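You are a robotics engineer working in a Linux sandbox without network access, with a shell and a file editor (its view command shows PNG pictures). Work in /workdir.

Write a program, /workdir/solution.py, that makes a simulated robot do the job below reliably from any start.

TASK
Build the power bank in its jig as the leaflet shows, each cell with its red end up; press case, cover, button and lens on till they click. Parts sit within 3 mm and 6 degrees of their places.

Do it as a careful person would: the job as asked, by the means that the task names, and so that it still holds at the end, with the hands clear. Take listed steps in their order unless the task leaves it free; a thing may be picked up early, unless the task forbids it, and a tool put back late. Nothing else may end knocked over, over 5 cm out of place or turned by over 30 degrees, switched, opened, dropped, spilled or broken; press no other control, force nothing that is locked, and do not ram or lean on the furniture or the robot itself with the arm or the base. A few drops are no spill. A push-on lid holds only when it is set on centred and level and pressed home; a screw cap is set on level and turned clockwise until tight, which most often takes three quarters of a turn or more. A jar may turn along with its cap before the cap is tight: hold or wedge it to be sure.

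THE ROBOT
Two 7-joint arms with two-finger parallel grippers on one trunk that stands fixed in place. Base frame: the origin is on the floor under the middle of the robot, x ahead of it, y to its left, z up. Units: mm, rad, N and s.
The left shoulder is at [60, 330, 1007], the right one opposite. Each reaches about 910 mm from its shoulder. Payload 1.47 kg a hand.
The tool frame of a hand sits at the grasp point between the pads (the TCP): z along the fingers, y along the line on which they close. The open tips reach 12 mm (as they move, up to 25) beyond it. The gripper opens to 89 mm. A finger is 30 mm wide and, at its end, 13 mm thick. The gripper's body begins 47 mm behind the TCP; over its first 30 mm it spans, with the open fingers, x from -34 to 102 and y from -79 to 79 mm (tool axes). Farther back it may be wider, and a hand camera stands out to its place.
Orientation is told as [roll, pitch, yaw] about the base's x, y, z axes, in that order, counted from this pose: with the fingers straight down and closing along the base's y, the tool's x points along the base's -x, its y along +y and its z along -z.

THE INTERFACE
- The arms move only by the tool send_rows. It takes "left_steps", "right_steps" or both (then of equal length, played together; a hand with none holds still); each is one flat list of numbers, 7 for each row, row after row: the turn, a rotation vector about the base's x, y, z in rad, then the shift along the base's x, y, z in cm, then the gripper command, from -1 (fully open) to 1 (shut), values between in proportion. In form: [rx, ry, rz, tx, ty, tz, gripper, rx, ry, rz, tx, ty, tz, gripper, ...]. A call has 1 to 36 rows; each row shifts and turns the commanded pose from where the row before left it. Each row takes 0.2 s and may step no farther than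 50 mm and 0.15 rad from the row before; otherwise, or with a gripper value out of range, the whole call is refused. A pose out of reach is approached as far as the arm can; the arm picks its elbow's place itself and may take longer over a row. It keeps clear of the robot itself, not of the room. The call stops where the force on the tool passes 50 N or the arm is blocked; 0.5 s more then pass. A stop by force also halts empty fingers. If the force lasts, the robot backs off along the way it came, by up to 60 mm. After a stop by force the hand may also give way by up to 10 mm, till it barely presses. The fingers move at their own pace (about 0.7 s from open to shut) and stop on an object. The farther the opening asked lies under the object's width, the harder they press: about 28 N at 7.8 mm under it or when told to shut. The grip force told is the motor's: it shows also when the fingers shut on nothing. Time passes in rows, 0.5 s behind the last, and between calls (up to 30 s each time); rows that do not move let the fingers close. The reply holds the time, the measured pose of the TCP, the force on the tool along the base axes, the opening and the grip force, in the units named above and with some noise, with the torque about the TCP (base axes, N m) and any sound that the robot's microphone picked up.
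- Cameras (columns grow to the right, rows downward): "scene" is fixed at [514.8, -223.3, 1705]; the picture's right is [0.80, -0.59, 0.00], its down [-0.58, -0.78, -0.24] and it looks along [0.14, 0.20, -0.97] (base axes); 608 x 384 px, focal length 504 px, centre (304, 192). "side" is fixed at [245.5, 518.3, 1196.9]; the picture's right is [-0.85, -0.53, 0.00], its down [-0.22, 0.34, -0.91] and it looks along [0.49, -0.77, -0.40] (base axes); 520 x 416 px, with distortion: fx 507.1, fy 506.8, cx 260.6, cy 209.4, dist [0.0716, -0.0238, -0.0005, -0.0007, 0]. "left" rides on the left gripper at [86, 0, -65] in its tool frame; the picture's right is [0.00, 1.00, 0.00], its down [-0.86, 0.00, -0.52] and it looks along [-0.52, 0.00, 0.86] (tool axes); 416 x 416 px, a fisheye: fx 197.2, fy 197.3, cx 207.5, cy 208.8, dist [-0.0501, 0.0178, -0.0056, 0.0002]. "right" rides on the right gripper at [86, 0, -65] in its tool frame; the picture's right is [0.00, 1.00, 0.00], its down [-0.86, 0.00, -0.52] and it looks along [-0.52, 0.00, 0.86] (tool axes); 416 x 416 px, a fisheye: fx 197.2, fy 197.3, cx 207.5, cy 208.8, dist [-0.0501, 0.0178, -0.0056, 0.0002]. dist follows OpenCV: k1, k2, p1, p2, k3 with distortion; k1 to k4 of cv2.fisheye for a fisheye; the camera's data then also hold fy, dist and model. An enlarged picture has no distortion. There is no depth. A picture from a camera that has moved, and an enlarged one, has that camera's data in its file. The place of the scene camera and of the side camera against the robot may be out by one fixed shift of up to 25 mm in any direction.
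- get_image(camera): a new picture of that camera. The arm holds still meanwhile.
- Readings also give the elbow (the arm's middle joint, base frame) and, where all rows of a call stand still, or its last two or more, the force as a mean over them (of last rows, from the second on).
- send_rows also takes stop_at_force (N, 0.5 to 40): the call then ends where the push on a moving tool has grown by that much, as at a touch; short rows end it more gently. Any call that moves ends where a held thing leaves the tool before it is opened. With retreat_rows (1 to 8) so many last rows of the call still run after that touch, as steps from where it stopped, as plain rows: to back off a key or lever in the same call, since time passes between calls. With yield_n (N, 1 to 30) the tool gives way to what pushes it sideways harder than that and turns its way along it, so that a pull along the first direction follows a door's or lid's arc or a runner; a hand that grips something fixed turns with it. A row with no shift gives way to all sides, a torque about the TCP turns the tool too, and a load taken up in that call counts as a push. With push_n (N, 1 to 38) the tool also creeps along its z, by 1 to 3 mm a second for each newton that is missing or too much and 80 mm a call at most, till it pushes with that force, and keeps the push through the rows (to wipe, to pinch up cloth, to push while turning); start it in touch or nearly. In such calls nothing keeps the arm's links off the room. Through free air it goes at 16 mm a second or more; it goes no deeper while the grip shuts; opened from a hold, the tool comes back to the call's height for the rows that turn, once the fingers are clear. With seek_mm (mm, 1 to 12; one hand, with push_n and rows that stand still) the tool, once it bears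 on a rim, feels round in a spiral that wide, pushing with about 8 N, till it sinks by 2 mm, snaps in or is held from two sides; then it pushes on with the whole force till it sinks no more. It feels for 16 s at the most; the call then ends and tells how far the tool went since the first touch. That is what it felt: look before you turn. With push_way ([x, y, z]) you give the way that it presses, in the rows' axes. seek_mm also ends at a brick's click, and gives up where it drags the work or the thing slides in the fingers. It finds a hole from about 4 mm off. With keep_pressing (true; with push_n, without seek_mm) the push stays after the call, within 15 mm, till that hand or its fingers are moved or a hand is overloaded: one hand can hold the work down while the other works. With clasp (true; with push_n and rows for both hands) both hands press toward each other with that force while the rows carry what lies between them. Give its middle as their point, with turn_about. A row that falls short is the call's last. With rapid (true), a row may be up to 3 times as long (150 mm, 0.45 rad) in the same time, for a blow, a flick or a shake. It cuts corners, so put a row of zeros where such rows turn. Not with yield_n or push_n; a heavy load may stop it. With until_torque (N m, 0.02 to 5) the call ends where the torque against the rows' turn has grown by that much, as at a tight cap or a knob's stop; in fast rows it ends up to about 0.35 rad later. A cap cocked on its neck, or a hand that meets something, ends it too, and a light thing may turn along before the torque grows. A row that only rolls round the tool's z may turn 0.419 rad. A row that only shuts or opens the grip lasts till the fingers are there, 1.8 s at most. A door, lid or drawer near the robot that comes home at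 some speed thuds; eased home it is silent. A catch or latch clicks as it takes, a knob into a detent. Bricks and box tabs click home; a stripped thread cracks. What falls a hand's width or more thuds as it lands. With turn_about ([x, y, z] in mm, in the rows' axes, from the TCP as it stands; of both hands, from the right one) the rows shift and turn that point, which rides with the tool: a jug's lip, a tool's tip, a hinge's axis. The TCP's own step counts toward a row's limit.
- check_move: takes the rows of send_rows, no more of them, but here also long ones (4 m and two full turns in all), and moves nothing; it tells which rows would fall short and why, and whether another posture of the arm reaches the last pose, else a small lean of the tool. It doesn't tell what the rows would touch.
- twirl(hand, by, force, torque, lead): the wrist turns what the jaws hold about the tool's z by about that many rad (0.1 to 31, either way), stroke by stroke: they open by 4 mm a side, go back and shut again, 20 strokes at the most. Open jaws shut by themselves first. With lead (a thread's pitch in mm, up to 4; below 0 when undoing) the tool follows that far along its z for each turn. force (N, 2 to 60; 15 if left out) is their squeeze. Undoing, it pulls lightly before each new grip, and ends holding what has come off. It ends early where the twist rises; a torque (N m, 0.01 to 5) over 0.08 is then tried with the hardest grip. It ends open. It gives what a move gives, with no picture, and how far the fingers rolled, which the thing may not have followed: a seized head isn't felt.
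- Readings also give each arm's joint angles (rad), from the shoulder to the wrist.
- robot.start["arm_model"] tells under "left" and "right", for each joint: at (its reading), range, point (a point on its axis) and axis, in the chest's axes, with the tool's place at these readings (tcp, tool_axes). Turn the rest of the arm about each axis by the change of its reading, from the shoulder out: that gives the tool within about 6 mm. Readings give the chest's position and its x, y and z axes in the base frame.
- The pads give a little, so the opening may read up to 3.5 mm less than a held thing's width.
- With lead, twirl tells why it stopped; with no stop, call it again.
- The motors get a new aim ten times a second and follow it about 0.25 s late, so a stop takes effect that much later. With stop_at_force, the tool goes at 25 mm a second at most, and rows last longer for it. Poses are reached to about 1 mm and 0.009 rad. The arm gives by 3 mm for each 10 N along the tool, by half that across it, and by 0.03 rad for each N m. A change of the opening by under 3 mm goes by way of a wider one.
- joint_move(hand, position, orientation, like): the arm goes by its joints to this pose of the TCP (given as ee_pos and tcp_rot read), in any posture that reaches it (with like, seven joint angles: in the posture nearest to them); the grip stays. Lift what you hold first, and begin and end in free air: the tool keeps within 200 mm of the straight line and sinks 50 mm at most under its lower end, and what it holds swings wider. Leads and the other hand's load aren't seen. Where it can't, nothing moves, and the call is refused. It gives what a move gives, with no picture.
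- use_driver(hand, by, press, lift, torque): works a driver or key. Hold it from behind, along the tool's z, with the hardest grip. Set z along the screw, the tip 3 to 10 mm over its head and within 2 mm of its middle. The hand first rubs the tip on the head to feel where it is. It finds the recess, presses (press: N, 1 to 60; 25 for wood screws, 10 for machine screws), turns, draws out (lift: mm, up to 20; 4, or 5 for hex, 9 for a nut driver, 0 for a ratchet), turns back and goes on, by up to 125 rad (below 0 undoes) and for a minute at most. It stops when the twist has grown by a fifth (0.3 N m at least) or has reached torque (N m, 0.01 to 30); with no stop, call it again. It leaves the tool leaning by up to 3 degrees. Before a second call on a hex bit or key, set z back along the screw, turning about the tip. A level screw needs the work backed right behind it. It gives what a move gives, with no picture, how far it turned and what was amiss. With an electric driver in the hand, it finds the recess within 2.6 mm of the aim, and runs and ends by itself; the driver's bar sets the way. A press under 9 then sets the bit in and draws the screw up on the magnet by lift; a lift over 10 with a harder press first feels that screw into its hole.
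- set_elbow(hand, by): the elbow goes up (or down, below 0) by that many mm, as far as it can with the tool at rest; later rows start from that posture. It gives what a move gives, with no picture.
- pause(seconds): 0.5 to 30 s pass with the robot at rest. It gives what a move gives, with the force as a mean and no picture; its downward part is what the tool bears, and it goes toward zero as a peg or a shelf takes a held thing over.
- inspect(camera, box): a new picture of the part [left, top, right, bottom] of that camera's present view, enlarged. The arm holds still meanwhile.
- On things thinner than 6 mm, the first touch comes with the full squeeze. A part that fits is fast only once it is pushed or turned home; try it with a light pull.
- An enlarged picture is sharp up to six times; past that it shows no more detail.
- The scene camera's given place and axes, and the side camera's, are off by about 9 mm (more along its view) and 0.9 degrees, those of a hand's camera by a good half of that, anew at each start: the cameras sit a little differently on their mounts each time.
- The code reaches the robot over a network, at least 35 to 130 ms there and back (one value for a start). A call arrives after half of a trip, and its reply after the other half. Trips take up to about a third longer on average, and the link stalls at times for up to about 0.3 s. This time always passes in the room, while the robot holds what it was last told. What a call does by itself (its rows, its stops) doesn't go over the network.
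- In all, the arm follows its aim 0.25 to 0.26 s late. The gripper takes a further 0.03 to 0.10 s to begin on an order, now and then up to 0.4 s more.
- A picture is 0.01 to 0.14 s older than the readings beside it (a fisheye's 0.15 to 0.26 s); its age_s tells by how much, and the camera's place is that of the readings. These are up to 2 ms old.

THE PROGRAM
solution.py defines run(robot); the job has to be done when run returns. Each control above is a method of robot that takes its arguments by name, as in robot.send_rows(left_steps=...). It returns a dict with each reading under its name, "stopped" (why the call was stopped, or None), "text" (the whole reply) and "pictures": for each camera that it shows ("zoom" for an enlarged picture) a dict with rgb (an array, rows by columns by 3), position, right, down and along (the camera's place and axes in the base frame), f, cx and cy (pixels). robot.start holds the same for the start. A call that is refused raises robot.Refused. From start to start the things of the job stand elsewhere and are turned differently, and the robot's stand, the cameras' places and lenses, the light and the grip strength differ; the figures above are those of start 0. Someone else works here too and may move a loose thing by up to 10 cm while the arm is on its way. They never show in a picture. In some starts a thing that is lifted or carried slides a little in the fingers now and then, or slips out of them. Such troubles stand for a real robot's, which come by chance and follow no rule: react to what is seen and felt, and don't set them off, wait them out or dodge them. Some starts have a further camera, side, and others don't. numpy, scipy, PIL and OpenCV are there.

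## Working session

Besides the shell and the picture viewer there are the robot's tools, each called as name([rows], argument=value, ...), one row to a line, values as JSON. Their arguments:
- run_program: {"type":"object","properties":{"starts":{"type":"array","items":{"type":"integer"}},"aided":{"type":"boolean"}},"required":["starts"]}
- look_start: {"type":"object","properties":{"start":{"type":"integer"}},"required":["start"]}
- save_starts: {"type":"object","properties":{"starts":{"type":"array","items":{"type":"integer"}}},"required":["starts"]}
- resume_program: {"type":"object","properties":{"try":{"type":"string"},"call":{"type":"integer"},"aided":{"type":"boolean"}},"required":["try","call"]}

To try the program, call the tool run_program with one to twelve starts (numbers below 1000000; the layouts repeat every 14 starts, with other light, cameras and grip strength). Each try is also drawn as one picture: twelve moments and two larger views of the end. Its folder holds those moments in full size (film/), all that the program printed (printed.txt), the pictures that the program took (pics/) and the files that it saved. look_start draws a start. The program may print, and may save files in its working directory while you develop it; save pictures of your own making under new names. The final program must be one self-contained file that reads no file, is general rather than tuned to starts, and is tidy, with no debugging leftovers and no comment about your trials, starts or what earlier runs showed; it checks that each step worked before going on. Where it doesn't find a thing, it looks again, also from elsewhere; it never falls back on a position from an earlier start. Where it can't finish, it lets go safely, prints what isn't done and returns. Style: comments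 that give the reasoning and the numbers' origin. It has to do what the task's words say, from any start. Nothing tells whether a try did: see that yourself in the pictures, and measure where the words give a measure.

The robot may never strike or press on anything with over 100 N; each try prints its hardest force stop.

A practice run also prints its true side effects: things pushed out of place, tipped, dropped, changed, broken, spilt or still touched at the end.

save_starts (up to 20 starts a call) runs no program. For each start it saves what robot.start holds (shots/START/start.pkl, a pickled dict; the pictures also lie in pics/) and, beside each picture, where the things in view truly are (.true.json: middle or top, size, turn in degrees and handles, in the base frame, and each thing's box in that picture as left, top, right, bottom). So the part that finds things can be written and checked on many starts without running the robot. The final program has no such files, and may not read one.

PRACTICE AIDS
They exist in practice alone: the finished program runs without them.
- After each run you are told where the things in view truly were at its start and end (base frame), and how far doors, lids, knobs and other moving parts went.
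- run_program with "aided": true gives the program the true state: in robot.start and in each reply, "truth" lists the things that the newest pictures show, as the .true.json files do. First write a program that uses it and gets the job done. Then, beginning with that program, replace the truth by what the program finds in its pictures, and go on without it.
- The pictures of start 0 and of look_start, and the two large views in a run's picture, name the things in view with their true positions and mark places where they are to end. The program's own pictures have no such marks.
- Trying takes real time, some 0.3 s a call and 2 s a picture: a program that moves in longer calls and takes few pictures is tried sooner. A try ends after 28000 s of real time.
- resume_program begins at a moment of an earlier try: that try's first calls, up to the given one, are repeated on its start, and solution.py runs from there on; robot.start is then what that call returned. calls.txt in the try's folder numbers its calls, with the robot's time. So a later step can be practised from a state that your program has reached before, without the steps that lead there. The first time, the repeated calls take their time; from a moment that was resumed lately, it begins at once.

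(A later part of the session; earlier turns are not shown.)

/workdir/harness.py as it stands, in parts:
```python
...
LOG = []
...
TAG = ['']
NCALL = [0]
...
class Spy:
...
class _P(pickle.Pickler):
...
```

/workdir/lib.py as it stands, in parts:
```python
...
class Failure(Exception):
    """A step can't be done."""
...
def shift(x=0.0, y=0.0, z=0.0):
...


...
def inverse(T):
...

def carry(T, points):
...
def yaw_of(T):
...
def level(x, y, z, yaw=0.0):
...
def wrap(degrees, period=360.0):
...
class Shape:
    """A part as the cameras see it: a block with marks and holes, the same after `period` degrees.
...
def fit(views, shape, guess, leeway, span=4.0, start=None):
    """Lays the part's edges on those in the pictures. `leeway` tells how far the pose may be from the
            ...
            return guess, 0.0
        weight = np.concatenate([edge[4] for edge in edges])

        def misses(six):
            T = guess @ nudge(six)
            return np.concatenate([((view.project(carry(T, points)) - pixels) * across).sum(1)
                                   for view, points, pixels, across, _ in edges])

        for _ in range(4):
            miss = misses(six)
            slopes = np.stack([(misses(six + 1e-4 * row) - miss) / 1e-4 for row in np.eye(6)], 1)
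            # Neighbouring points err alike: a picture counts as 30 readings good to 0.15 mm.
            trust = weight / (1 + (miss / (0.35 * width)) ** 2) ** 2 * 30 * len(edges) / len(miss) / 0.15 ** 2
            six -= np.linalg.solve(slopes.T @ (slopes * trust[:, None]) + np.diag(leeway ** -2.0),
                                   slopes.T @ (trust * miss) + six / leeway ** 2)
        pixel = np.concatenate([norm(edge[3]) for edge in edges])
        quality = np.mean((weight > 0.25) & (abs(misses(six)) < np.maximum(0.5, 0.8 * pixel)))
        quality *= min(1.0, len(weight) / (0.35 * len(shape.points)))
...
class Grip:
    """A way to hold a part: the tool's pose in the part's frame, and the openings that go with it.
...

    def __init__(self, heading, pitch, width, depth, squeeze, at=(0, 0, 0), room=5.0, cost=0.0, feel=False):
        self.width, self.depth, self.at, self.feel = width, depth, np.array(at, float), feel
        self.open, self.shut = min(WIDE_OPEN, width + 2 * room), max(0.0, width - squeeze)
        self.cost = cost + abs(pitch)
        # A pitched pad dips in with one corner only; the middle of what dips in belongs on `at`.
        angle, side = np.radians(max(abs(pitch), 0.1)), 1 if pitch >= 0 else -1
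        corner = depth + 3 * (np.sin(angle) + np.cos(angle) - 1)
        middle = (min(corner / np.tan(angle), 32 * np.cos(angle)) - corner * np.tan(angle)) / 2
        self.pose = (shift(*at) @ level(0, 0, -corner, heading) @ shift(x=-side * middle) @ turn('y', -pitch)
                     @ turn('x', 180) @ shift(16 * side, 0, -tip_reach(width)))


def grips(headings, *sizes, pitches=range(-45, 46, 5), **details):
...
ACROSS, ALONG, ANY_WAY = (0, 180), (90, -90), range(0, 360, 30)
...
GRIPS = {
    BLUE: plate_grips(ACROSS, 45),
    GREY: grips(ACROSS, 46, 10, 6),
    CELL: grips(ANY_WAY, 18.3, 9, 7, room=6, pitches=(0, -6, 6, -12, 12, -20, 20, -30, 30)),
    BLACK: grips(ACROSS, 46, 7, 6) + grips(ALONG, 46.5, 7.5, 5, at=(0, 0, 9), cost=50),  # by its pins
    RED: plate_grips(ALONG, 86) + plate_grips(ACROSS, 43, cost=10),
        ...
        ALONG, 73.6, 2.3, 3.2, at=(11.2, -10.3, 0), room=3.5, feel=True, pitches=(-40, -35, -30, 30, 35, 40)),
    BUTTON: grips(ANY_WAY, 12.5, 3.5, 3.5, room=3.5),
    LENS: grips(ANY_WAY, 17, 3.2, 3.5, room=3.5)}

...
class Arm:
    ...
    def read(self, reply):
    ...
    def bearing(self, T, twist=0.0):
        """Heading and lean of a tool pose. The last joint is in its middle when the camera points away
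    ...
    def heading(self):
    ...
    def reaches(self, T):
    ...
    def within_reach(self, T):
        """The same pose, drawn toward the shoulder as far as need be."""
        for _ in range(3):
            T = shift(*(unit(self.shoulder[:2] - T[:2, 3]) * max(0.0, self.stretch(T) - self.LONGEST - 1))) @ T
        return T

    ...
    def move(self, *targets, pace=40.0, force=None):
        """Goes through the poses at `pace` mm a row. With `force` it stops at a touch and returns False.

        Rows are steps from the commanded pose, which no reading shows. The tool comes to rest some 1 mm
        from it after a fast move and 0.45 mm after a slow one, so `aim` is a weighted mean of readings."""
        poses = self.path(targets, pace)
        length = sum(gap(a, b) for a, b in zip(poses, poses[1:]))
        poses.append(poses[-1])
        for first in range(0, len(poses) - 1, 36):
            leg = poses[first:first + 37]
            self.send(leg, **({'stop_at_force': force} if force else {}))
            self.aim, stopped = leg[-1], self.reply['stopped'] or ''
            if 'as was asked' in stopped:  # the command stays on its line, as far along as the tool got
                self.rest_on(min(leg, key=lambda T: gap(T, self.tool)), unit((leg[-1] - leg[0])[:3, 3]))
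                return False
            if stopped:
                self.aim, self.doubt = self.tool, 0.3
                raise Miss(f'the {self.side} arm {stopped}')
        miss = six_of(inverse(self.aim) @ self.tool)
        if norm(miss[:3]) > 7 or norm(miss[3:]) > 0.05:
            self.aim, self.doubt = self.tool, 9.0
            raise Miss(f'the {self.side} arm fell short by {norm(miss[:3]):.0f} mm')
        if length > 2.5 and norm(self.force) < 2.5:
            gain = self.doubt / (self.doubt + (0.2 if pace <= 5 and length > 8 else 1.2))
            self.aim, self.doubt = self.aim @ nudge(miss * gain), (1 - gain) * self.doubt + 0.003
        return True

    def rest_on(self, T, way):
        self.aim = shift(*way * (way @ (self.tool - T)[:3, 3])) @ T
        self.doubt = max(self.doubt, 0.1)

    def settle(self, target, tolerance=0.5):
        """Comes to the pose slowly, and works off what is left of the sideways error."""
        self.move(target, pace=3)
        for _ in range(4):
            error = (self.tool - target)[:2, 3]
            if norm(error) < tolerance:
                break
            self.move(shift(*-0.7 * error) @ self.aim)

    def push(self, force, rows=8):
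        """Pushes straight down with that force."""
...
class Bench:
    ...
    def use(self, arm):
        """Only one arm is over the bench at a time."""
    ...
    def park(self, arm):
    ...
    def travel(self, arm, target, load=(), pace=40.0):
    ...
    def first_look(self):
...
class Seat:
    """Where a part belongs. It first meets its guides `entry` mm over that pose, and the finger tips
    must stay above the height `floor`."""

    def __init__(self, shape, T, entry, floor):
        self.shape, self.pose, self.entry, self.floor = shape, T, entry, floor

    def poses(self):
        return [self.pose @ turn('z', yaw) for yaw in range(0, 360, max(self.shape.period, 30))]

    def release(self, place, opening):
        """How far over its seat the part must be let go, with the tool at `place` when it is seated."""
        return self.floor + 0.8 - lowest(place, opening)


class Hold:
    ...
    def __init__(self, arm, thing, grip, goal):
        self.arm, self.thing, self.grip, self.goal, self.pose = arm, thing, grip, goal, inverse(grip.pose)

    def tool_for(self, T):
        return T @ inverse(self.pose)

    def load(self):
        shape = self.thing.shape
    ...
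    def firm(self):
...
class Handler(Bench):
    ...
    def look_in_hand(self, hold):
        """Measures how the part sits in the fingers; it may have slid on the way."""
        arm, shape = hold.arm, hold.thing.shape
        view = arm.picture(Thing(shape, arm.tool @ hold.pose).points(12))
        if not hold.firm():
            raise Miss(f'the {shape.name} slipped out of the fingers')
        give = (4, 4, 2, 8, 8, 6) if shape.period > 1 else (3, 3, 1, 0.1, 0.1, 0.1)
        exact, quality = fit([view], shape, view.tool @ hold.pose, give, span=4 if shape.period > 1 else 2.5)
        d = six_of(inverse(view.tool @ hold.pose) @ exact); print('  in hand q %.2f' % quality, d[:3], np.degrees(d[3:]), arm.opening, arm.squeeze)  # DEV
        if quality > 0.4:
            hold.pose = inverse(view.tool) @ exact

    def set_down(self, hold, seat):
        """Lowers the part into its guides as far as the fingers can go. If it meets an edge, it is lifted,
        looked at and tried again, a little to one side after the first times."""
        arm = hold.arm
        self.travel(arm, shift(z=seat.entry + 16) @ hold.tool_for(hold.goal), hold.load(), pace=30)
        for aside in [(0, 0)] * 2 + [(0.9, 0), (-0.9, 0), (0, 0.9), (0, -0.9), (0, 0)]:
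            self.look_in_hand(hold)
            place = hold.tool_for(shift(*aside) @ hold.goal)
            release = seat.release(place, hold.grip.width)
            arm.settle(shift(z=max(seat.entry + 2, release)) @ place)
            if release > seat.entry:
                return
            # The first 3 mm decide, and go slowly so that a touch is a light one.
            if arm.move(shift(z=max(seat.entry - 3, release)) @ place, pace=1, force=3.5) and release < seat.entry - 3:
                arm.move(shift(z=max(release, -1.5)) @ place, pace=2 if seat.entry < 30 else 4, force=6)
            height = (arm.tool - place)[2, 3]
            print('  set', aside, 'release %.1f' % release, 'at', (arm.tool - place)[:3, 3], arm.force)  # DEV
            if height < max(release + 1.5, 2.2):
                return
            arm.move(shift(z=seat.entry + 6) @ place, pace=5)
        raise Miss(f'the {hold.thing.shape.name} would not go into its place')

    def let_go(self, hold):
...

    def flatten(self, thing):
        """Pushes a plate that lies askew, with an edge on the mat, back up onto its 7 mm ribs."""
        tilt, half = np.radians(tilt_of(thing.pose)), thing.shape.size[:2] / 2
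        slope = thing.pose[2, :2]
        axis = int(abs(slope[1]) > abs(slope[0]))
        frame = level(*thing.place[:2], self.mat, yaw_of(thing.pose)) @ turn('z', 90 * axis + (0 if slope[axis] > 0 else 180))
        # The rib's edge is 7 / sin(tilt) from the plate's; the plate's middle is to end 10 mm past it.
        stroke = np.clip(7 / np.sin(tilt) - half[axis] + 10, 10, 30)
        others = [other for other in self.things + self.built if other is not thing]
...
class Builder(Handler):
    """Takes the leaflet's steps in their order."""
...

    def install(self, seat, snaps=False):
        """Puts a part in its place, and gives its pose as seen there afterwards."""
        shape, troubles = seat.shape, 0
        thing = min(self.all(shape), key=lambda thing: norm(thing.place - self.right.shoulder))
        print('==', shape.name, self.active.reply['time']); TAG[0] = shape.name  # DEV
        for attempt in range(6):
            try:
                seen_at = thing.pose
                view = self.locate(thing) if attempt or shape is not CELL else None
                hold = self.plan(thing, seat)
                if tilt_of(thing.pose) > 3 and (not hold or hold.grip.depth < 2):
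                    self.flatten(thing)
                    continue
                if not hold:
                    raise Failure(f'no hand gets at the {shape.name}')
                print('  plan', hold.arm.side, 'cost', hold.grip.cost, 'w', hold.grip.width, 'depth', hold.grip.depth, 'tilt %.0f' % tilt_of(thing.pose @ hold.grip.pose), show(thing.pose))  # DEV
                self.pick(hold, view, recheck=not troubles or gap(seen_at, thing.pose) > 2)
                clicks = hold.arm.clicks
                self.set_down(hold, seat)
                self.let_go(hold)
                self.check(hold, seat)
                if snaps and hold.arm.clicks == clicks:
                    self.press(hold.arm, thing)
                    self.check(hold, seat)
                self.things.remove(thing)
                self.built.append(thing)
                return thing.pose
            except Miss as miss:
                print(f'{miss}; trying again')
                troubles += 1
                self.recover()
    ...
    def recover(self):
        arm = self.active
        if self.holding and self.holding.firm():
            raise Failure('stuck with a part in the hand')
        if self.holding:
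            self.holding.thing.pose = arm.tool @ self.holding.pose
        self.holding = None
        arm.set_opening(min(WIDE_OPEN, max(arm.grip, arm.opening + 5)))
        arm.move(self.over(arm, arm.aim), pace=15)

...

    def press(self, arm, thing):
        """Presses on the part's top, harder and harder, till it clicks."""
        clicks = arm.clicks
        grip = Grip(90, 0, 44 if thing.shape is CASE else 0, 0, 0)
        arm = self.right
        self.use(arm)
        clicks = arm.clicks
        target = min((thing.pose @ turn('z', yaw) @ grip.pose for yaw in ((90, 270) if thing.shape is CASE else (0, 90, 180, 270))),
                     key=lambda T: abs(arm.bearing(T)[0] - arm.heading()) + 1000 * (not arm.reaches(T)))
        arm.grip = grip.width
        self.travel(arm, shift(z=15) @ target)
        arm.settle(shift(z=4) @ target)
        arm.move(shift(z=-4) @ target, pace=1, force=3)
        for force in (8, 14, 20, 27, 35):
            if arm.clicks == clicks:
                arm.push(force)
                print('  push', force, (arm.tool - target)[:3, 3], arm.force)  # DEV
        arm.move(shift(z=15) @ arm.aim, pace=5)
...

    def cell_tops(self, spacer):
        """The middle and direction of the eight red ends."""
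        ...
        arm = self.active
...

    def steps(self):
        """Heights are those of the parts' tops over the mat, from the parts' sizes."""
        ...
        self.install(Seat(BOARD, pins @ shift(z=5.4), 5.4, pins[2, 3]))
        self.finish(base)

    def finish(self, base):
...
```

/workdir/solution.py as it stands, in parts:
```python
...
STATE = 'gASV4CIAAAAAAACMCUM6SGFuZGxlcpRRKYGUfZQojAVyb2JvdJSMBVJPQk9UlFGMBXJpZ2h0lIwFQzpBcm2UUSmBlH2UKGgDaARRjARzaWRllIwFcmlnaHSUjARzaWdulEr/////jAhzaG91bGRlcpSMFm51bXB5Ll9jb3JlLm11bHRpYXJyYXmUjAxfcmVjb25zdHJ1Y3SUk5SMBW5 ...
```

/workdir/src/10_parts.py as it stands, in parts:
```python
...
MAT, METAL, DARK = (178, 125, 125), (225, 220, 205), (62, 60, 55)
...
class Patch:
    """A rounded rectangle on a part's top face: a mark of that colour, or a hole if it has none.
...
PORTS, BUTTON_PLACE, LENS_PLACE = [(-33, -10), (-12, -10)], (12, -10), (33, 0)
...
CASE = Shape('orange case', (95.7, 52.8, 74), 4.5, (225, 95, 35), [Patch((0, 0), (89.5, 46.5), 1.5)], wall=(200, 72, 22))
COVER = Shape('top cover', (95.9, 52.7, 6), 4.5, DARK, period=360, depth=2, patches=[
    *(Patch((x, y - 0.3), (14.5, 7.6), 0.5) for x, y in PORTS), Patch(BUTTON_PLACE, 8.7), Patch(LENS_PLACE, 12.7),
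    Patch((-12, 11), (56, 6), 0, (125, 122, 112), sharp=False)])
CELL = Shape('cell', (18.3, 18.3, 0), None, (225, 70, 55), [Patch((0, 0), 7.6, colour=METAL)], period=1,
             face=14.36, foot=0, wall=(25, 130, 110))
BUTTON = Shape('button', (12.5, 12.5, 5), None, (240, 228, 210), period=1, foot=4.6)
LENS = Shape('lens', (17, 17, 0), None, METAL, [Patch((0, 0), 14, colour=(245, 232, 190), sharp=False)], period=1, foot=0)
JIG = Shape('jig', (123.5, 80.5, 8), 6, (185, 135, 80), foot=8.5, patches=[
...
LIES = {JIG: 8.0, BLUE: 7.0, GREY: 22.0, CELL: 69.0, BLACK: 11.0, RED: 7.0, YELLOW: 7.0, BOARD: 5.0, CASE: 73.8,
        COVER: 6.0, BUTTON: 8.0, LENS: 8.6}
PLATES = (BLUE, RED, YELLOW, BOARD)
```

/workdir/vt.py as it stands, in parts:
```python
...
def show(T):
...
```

```bash
cd /workdir && cat > t11.py <<'E'
from vt import *
import lib
V=load(23)
mat=737.3
for d,zz in ((14.5,8.6),(14.3,8.6),(14.5,8.3)):
    L=Shape('lens',(18,18,6),None,(240,222,165),period=1,face=d,foot=0,wall=(190,170,160))
    print(d,zz)
    for ids in ([9],[10],[9,10],[11],[12],[11,12],[13],[14],[13,14]):
        g=shift(597.6,-206.5,mat+zz)
        T,q=fit([V[i] for i in ids],L,g,(3,3,0.3 if len(ids)==1 else 2,.1,.1,.1),span=2)
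        print(ids,show(T),round(q,2))
B=Shape('button',(12.6,12.6,5),None,(240,228,210),period=1,foot=5.2)
for foot in (4.6,5.2,5.8):
  B.foot=foot
  for ids in ([4],[5],[4,5]):
        T,q=fit([V[i] for i in ids],B,shift(601,-16.2,mat+7.8),(3,3,0.3 if len(ids)==1 else 2,.1,.1,.1),span=2)
        print(foot,ids,show(T),round(q,2))
E
python3 t11.py
```

```text
14.5 8.6
[9] 597.53 -206.71 745.80 | r0.0 p-0.0 y0.00 1.0
[10] 597.57 -206.96 745.88 | r-0.0 p0.0 y-0.00 1.0
[9, 10] 597.54 -206.76 745.67 | r-0.0 p0.0 y0.00 1.0
[11] 597.44 -206.54 746.09 | r0.0 p0.0 y-0.00 1.0
[12] 597.42 -206.57 745.74 | r-0.0 p-0.0 y0.00 1.0
[11, 12] 597.44 -206.35 745.53 | r0.0 p0.0 y-0.00 1.0
[13] 597.95 -206.68 746.10 | r0.0 p0.0 y-0.00 1.0
[14] 597.67 -206.85 745.79 | r-0.0 p0.0 y0.00 1.0
[13, 14] 597.80 -206.50 745.43 | r0.0 p0.0 y-0.00 1.0
14.3 8.6
[9] 597.52 -206.72 746.00 | r-0.0 p-0.0 y-0.00 1.0
[10] 597.53 -207.18 746.13 | r0.0 p0.0 y-0.00 1.0
[9, 10] 597.52 -206.81 745.77 | r0.0 p-0.0 y-0.00 1.0
[11] 597.44 -206.46 746.16 | r0.0 p0.0 y-0.00 0.97
[12] 597.40 -206.85 746.05 | r0.0 p-0.0 y-0.00 1.0
[11, 12] 597.43 -206.26 745.50 | r0.0 p-0.0 y-0.00 0.99
[13] 597.97 -206.63 746.19 | r0.0 p0.0 y-0.00 1.0
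[14] 597.64 -207.11 746.08 | r0.0 p-0.0 y-0.00 1.0
[13, 14] 597.75 -206.50 745.49 | r0.0 p0.0 y-0.00 1.0
14.5 8.3
[9] 597.52 -206.81 745.52 | r0.0 p-0.0 y0.00 1.0
[10] 597.57 -206.72 745.64 | r-0.0 p0.0 y-0.00 1.0
[9, 10] 597.54 -206.76 745.67 | r-0.0 p0.0 y0.00 1.0
[11] 597.45 -206.44 745.80 | r0.0 p0.0 y-0.00 1.0
[12] 597.43 -206.33 745.50 | r-0.0 p-0.0 y0.00 1.0
[11, 12] 597.44 -206.37 745.55 | r0.0 p0.0 y-0.00 1.0
[13] 597.96 -206.58 745.81 | r0.0 p0.0 y-0.00 1.0
[14] 597.67 -206.62 745.56 | r-0.0 p-0.0 y0.00 1.0
[13, 14] 597.80 -206.50 745.43 | r0.0 p0.0 y-0.00 1.0
4.6 [4] 601.11 -16.30 745.19 | r-0.0 p-0.0 y-0.00 0.78
4.6 [5] 601.42 -15.70 745.11 | r0.0 p-0.0 y-0.00 1.0
4.6 [4, 5] 601.19 -16.19 744.58 | r0.0 p-0.0 y-0.00 0.91
5.2 [4] 601.08 -16.30 745.15 | r-0.0 p-0.0 y-0.00 0.75
5.2 [5] 601.40 -16.00 744.86 | r0.0 p-0.0 y0.00 1.0
5.2 [4, 5] 601.14 -16.22 744.71 | r0.0 p-0.0 y0.00 0.91
5.8 [4] 601.05 -16.28 745.10 | r-0.0 p0.0 y0.00 0.75
5.8 [5] 601.41 -15.81 745.00 | r0.0 p-0.0 y0.00 0.72
5.8 [4, 5] 601.07 -16.22 744.68 | r0.0 p-0.0 y0.00 0.77
```

```bash
cd /workdir
python3 - <<'E'
import re
def sub(path, old, new):
    s=open(path).read()
    assert s.count(old)==1,(path,old,s.count(old))
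    open(path,'w').write(s.replace(old,new))
p='src/10_parts.py'
sub(p,"BUTTON = Shape('button', (12.5, 12.5, 5), None, (240, 228, 210), period=1, foot=4.6)","BUTTON = Shape('button', (12.6, 12.6, 5), None, (240, 228, 210), period=1, foot=4.8)")
sub(p,"LENS = Shape('lens', (17, 17, 0), None, METAL, [Patch((0, 0), 14, colour=(245, 232, 190), sharp=False)], period=1, foot=0)",
"LENS = Shape('lens', (18, 18, 0), None, (245, 228, 175), period=1, face=14.5, foot=0, wall=(200, 190, 175))")
sub(p,"BUTTON: 8.0, LENS: 8.6}","BUTTON: 7.5, LENS: 8.3}")
p='src/25_gripper.py'
sub(p,"room=5.0, cost=0.0, feel=False):","room=5.0, cost=0.0, feel=False, near=16.0):")
sub(p,"""        # A pitched pad dips in with one corner only; the middle of what dips in belongs on `at`.
""","""        # A pitched pad dips in with one corner only; the middle of what dips in belongs on `at`.
        # A round part is touched along one line, which is kept `near` that corner, where the hold is deep.
""")
sub(p,"""corner * np.tan(angle)) / 2
""","""corner * np.tan(angle)) / 2
        middle = min(middle, near) if pitch else 16.0
""")
sub(p,"room=6, pitches=(0, -6, 6, -12, 12, -20, 20, -30, 30))","room=6, near=8, pitches=(0, -6, 6, -12, 12, -20, 20, -30, 30))")
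sub(p,"BUTTON: grips(ANY_WAY, 12.5, 3.5, 3.5, room=3.5),\n    LENS: grips(ANY_WAY, 17, 3.2, 3.5, room=3.5)}",
"BUTTON: grips(ANY_WAY, 12.6, 3.8, 5, room=3.5, near=6),\n    LENS: grips(ANY_WAY, 18, 4.6, 5, room=3.5, near=6)}")
p='src/30_arm.py'
sub(p,"(1 - gain) * self.doubt + 0.003","(1 - gain) * self.doubt + 0.012")
sub(p,"self.doubt = max(self.doubt, 0.1)","self.doubt = max(self.doubt, 0.3)")
sub(p,"""tolerance=0.5):""","""tolerance=0.6):""")
sub(p,"""        for _ in range(4):
            error = (self.tool""","""        for _ in range(3):
            error = (self.tool""")
p='src/50_handling.py'
sub(p,'''must stay above the height `floor`."""

    def __init__(self, shape, T, entry, floor):
        self.shape, self.pose, self.entry, self.floor = shape, T, entry, floor
''','''must stay above the height `floor`. If it `snaps`, it is home only when it has clicked."""

    def __init__(self, shape, T, entry, floor=0.0, snaps=False):
        self.shape, self.pose, self.entry, self.floor, self.snaps = shape, T, entry, floor, snaps
''')
sub(p,"""self.arm, self.thing, self.grip, self.goal, self.pose = arm, thing, grip, goal, inverse(grip.pose)
""","""self.arm, self.thing, self.grip, self.goal, self.pose = arm, thing, grip, goal, inverse(grip.pose)
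        self.clicks = arm.clicks

    def clicked(self):
        return self.arm.clicks > self.clicks
""")
sub(p,"give = (4, 4, 2, 8, 8, 6) if shape.period > 1 else (3, 3, 1, 0.1, 0.1, 0.1)","give = (4, 4, 2, 8, 8, 6) if shape.period > 1 else (3, 3, 1 if shape is CELL else 0.1, 0.1, 0.1, 0.1)")
sub(p,"""            if arm.move(shift(z=max(seat.entry - 3, release)) @ place, pace=1, force=3.5) and release < seat.entry - 3:
                arm.move(shift(z=max(release, -1.5)) @ place, pace=2 if seat.entry < 30 else 4, force=6)
            height = (arm.tool - place)[2, 3]
            print('  set', aside, 'release %.1f' % release, 'at', (arm.tool - place)[:3, 3], arm.force)  # DEV
            if height < max(release + 1.5, 2.2):
                return
""","""            entered = arm.move(shift(z=max(seat.entry - 3, release)) @ place, pace=1, force=3.5)
            if entered and release < seat.entry - 3 and not hold.clicked():
                arm.move(shift(z=max(release, -2)) @ place, pace=2 if seat.entry < 30 else 4, force=6)
            down = (arm.tool - place)[2, 3] < max(release + 1.5, 2.2)
            print('  set', aside, 'release %.1f' % max(release, -9), 'at', (arm.tool - place)[:3, 3], arm.force)  # DEV
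            for force in (8, 13):  # the catches take some 5 N; much over 13 the part slides in the fingers
                if down and seat.snaps and not hold.clicked():
                    arm.push(force)
                    print('  push', force, (arm.tool - place)[:3, 3], arm.force)  # DEV
            if down or hold.clicked():
                return
""")
sub(p,"""    def flatten(self, thing):""","""    def put_back(self, hold):
        \"\"\"Sets the part down where it was taken from.\"\"\"
        hold.goal = hold.thing.pose
        self.set_down(hold, Seat(hold.thing.shape, hold.goal, 14 if hold.thing.shape is CELL else 2))
        self.let_go(hold)

    def flatten(self, thing):""")
p='src/60_job.py'
sub(p,"def install(self, seat, snaps=False):","def install(self, seat):")
sub(p,"""                clicks = hold.arm.clicks
                self.set_down""","""                self.set_down""")
sub(p,"""                if snaps and hold.arm.clicks == clicks:
                    self.press(hold.arm, thing)""","""                if seat.snaps and not hold.clicked():
                    self.press(thing)""")
sub(p,"""        if self.holding and self.holding.firm():
            raise Failure('stuck with a part in the hand')
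""","""        if self.holding and self.holding.firm():
            self.put_back(self.holding)
""")
s=open(p).read()
a=s.index("    def press(self, arm, thing):"); b=s.index("    def cell_tops")
s=s[:a]+'''    def press(self, thing):
        """Presses with shut fingers on the part's top (on the far wall of the case) till it clicks."""
        arm, at = self.right, (0, 25, 0) if thing.shape is CASE else (0, 0, 0)
        self.use(arm)
        clicks, arm.grip = arm.clicks, 0.0
        target = min((thing.pose @ Grip(heading, 0, 0, 0, 0, at).pose for heading in ALONG),
                     key=lambda T: abs(arm.bearing(T)[0] - arm.heading()) + 1000 * (not arm.reaches(T)))
        self.travel(arm, shift(z=15) @ target)
        arm.settle(shift(z=4) @ target)
        arm.move(shift(z=-4) @ target, pace=1, force=3)
        for force in (8, 14, 20, 27, 35):
            if arm.clicks == clicks:
                arm.push(force)
                print('  push', force, (arm.tool - target)[:3, 3], arm.force)  # DEV
        arm.move(shift(z=15) @ arm.aim, pace=5)
        if arm.clicks == clicks:
            raise Failure(f'the {thing.shape.name} did not click')

'''+s[b:]
a=s.index("        self.finish(base)")
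s=s[:a]+'''        case = self.install(Seat(CASE, pins @ shift(z=14.8), 74, snaps=True))
        case = level(*case[:2, 3], self.mat + 94.2, wrap(yaw_of(case) + 90, 180) - 90)
        cover = self.install(Seat(COVER, case @ shift(z=2.2), 4, snaps=True))
        for shape, at in ((BUTTON, BUTTON_PLACE), (LENS, LENS_PLACE)):  # each has a 3 mm stem under its head
            top = level(*carry(cover, (*at, 0))[:2], self.mat + 96.4 + LIES[shape] - 3)
            self.install(Seat(shape, top, 3, snaps=True))

    def withdraw(self):
        """Sets down what the hand holds, and takes it clear of the work."""
        if self.active:
            self.recover()
            self.park(self.active)


def run(robot):
    robot = Spy(robot)  # DEV
    builder = Builder(robot)
    try:
        builder.first_look()
        builder.steps()
        print('The power bank is built.')
    except (Failure, robot.Refused) as trouble:
        traceback.print_exc()  # DEV
        done = [thing.shape for thing in builder.built]
        left = [shape.name for shape in GRIPS if done.count(shape) < (8 if shape is CELL else 1)]
        print(f'Stopped: {trouble}. Not done: {", ".join(left)}.')
    try:
        builder.withdraw()
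    except (Failure, robot.Refused) as trouble:
        print(f'The hand could not be taken clear: {trouble}.')
'''
s=s.replace("print('==', shape.name, self.active.reply['time']); TAG[0] = shape.name  # DEV","mark(self, seat)  # DEV")
open(p,'w').write(s)
E
cat >> harness.py <<'E'
def mark(b, seat):
    TAG[0] = seat.shape.name; n = len(b.built)
    b.seat = seat
    for a in b.arms: a.reply = {k: v for k, v in a.reply.items() if k not in ('pictures', 'arm_model', 'truth')}
    with open('state_%02d.pkl' % n, 'wb') as f: _P(f).dump(b)
    print('== %d %s  call %d t %.0f view %d' % (n, seat.shape.name, NCALL[0], max(a.reply['time'] for a in b.arms), len(LOG)))
E
sed -i 's/^    with open(.views.pkl., .ab.) as f: pickle.dump(LOG\[-1\], f)/&\n    LOG[-1] = None/' harness.py
cat > build.sh <<'E'
#!/bin/bash
# build.sh            -> clean solution.py (DEV lines stripped)
# build.sh dev        -> whole job with the dev harness
# build.sh file [pkl] -> library + harness + file (+ STATE blob)
cd /workdir
cat src/*.py | grep -v '# DEV$' > lib.py
if [ -z "$1" ]; then cp lib.py solution.py
elif [ "$1" = dev ]; then cat src/*.py harness.py > solution.py
else cat src/*.py harness.py "$1" > solution.py; fi
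if [ -n "$2" ]; then echo "STATE = '$(base64 -w0 $2)'" >> solution.py; fi
python3 -c "import ast;ast.parse(open('solution.py').read());ast.parse(open('lib.py').read())"
E
./build.sh dev; grep -n "LOG" harness.py
```

```text
5:LOG = []
13:    v.id = len(LOG)
14:    LOG.append(dict(id=v.id, tag=TAG[0], side=self.side, rgb=v.rgb.astype(np.uint8), camera=v.camera, f=v.f, centre=v.centre, tool=v.tool,
16:    with open('views.pkl', 'ab') as f: pickle.dump(LOG[-1], f)
17:    LOG[-1] = None
70:    print('== %d %s  call %d t %.0f view %d' % (n, seat.shape.name, NCALL[0], max(a.reply['time'] for a in b.arms), len(LOG)))
```

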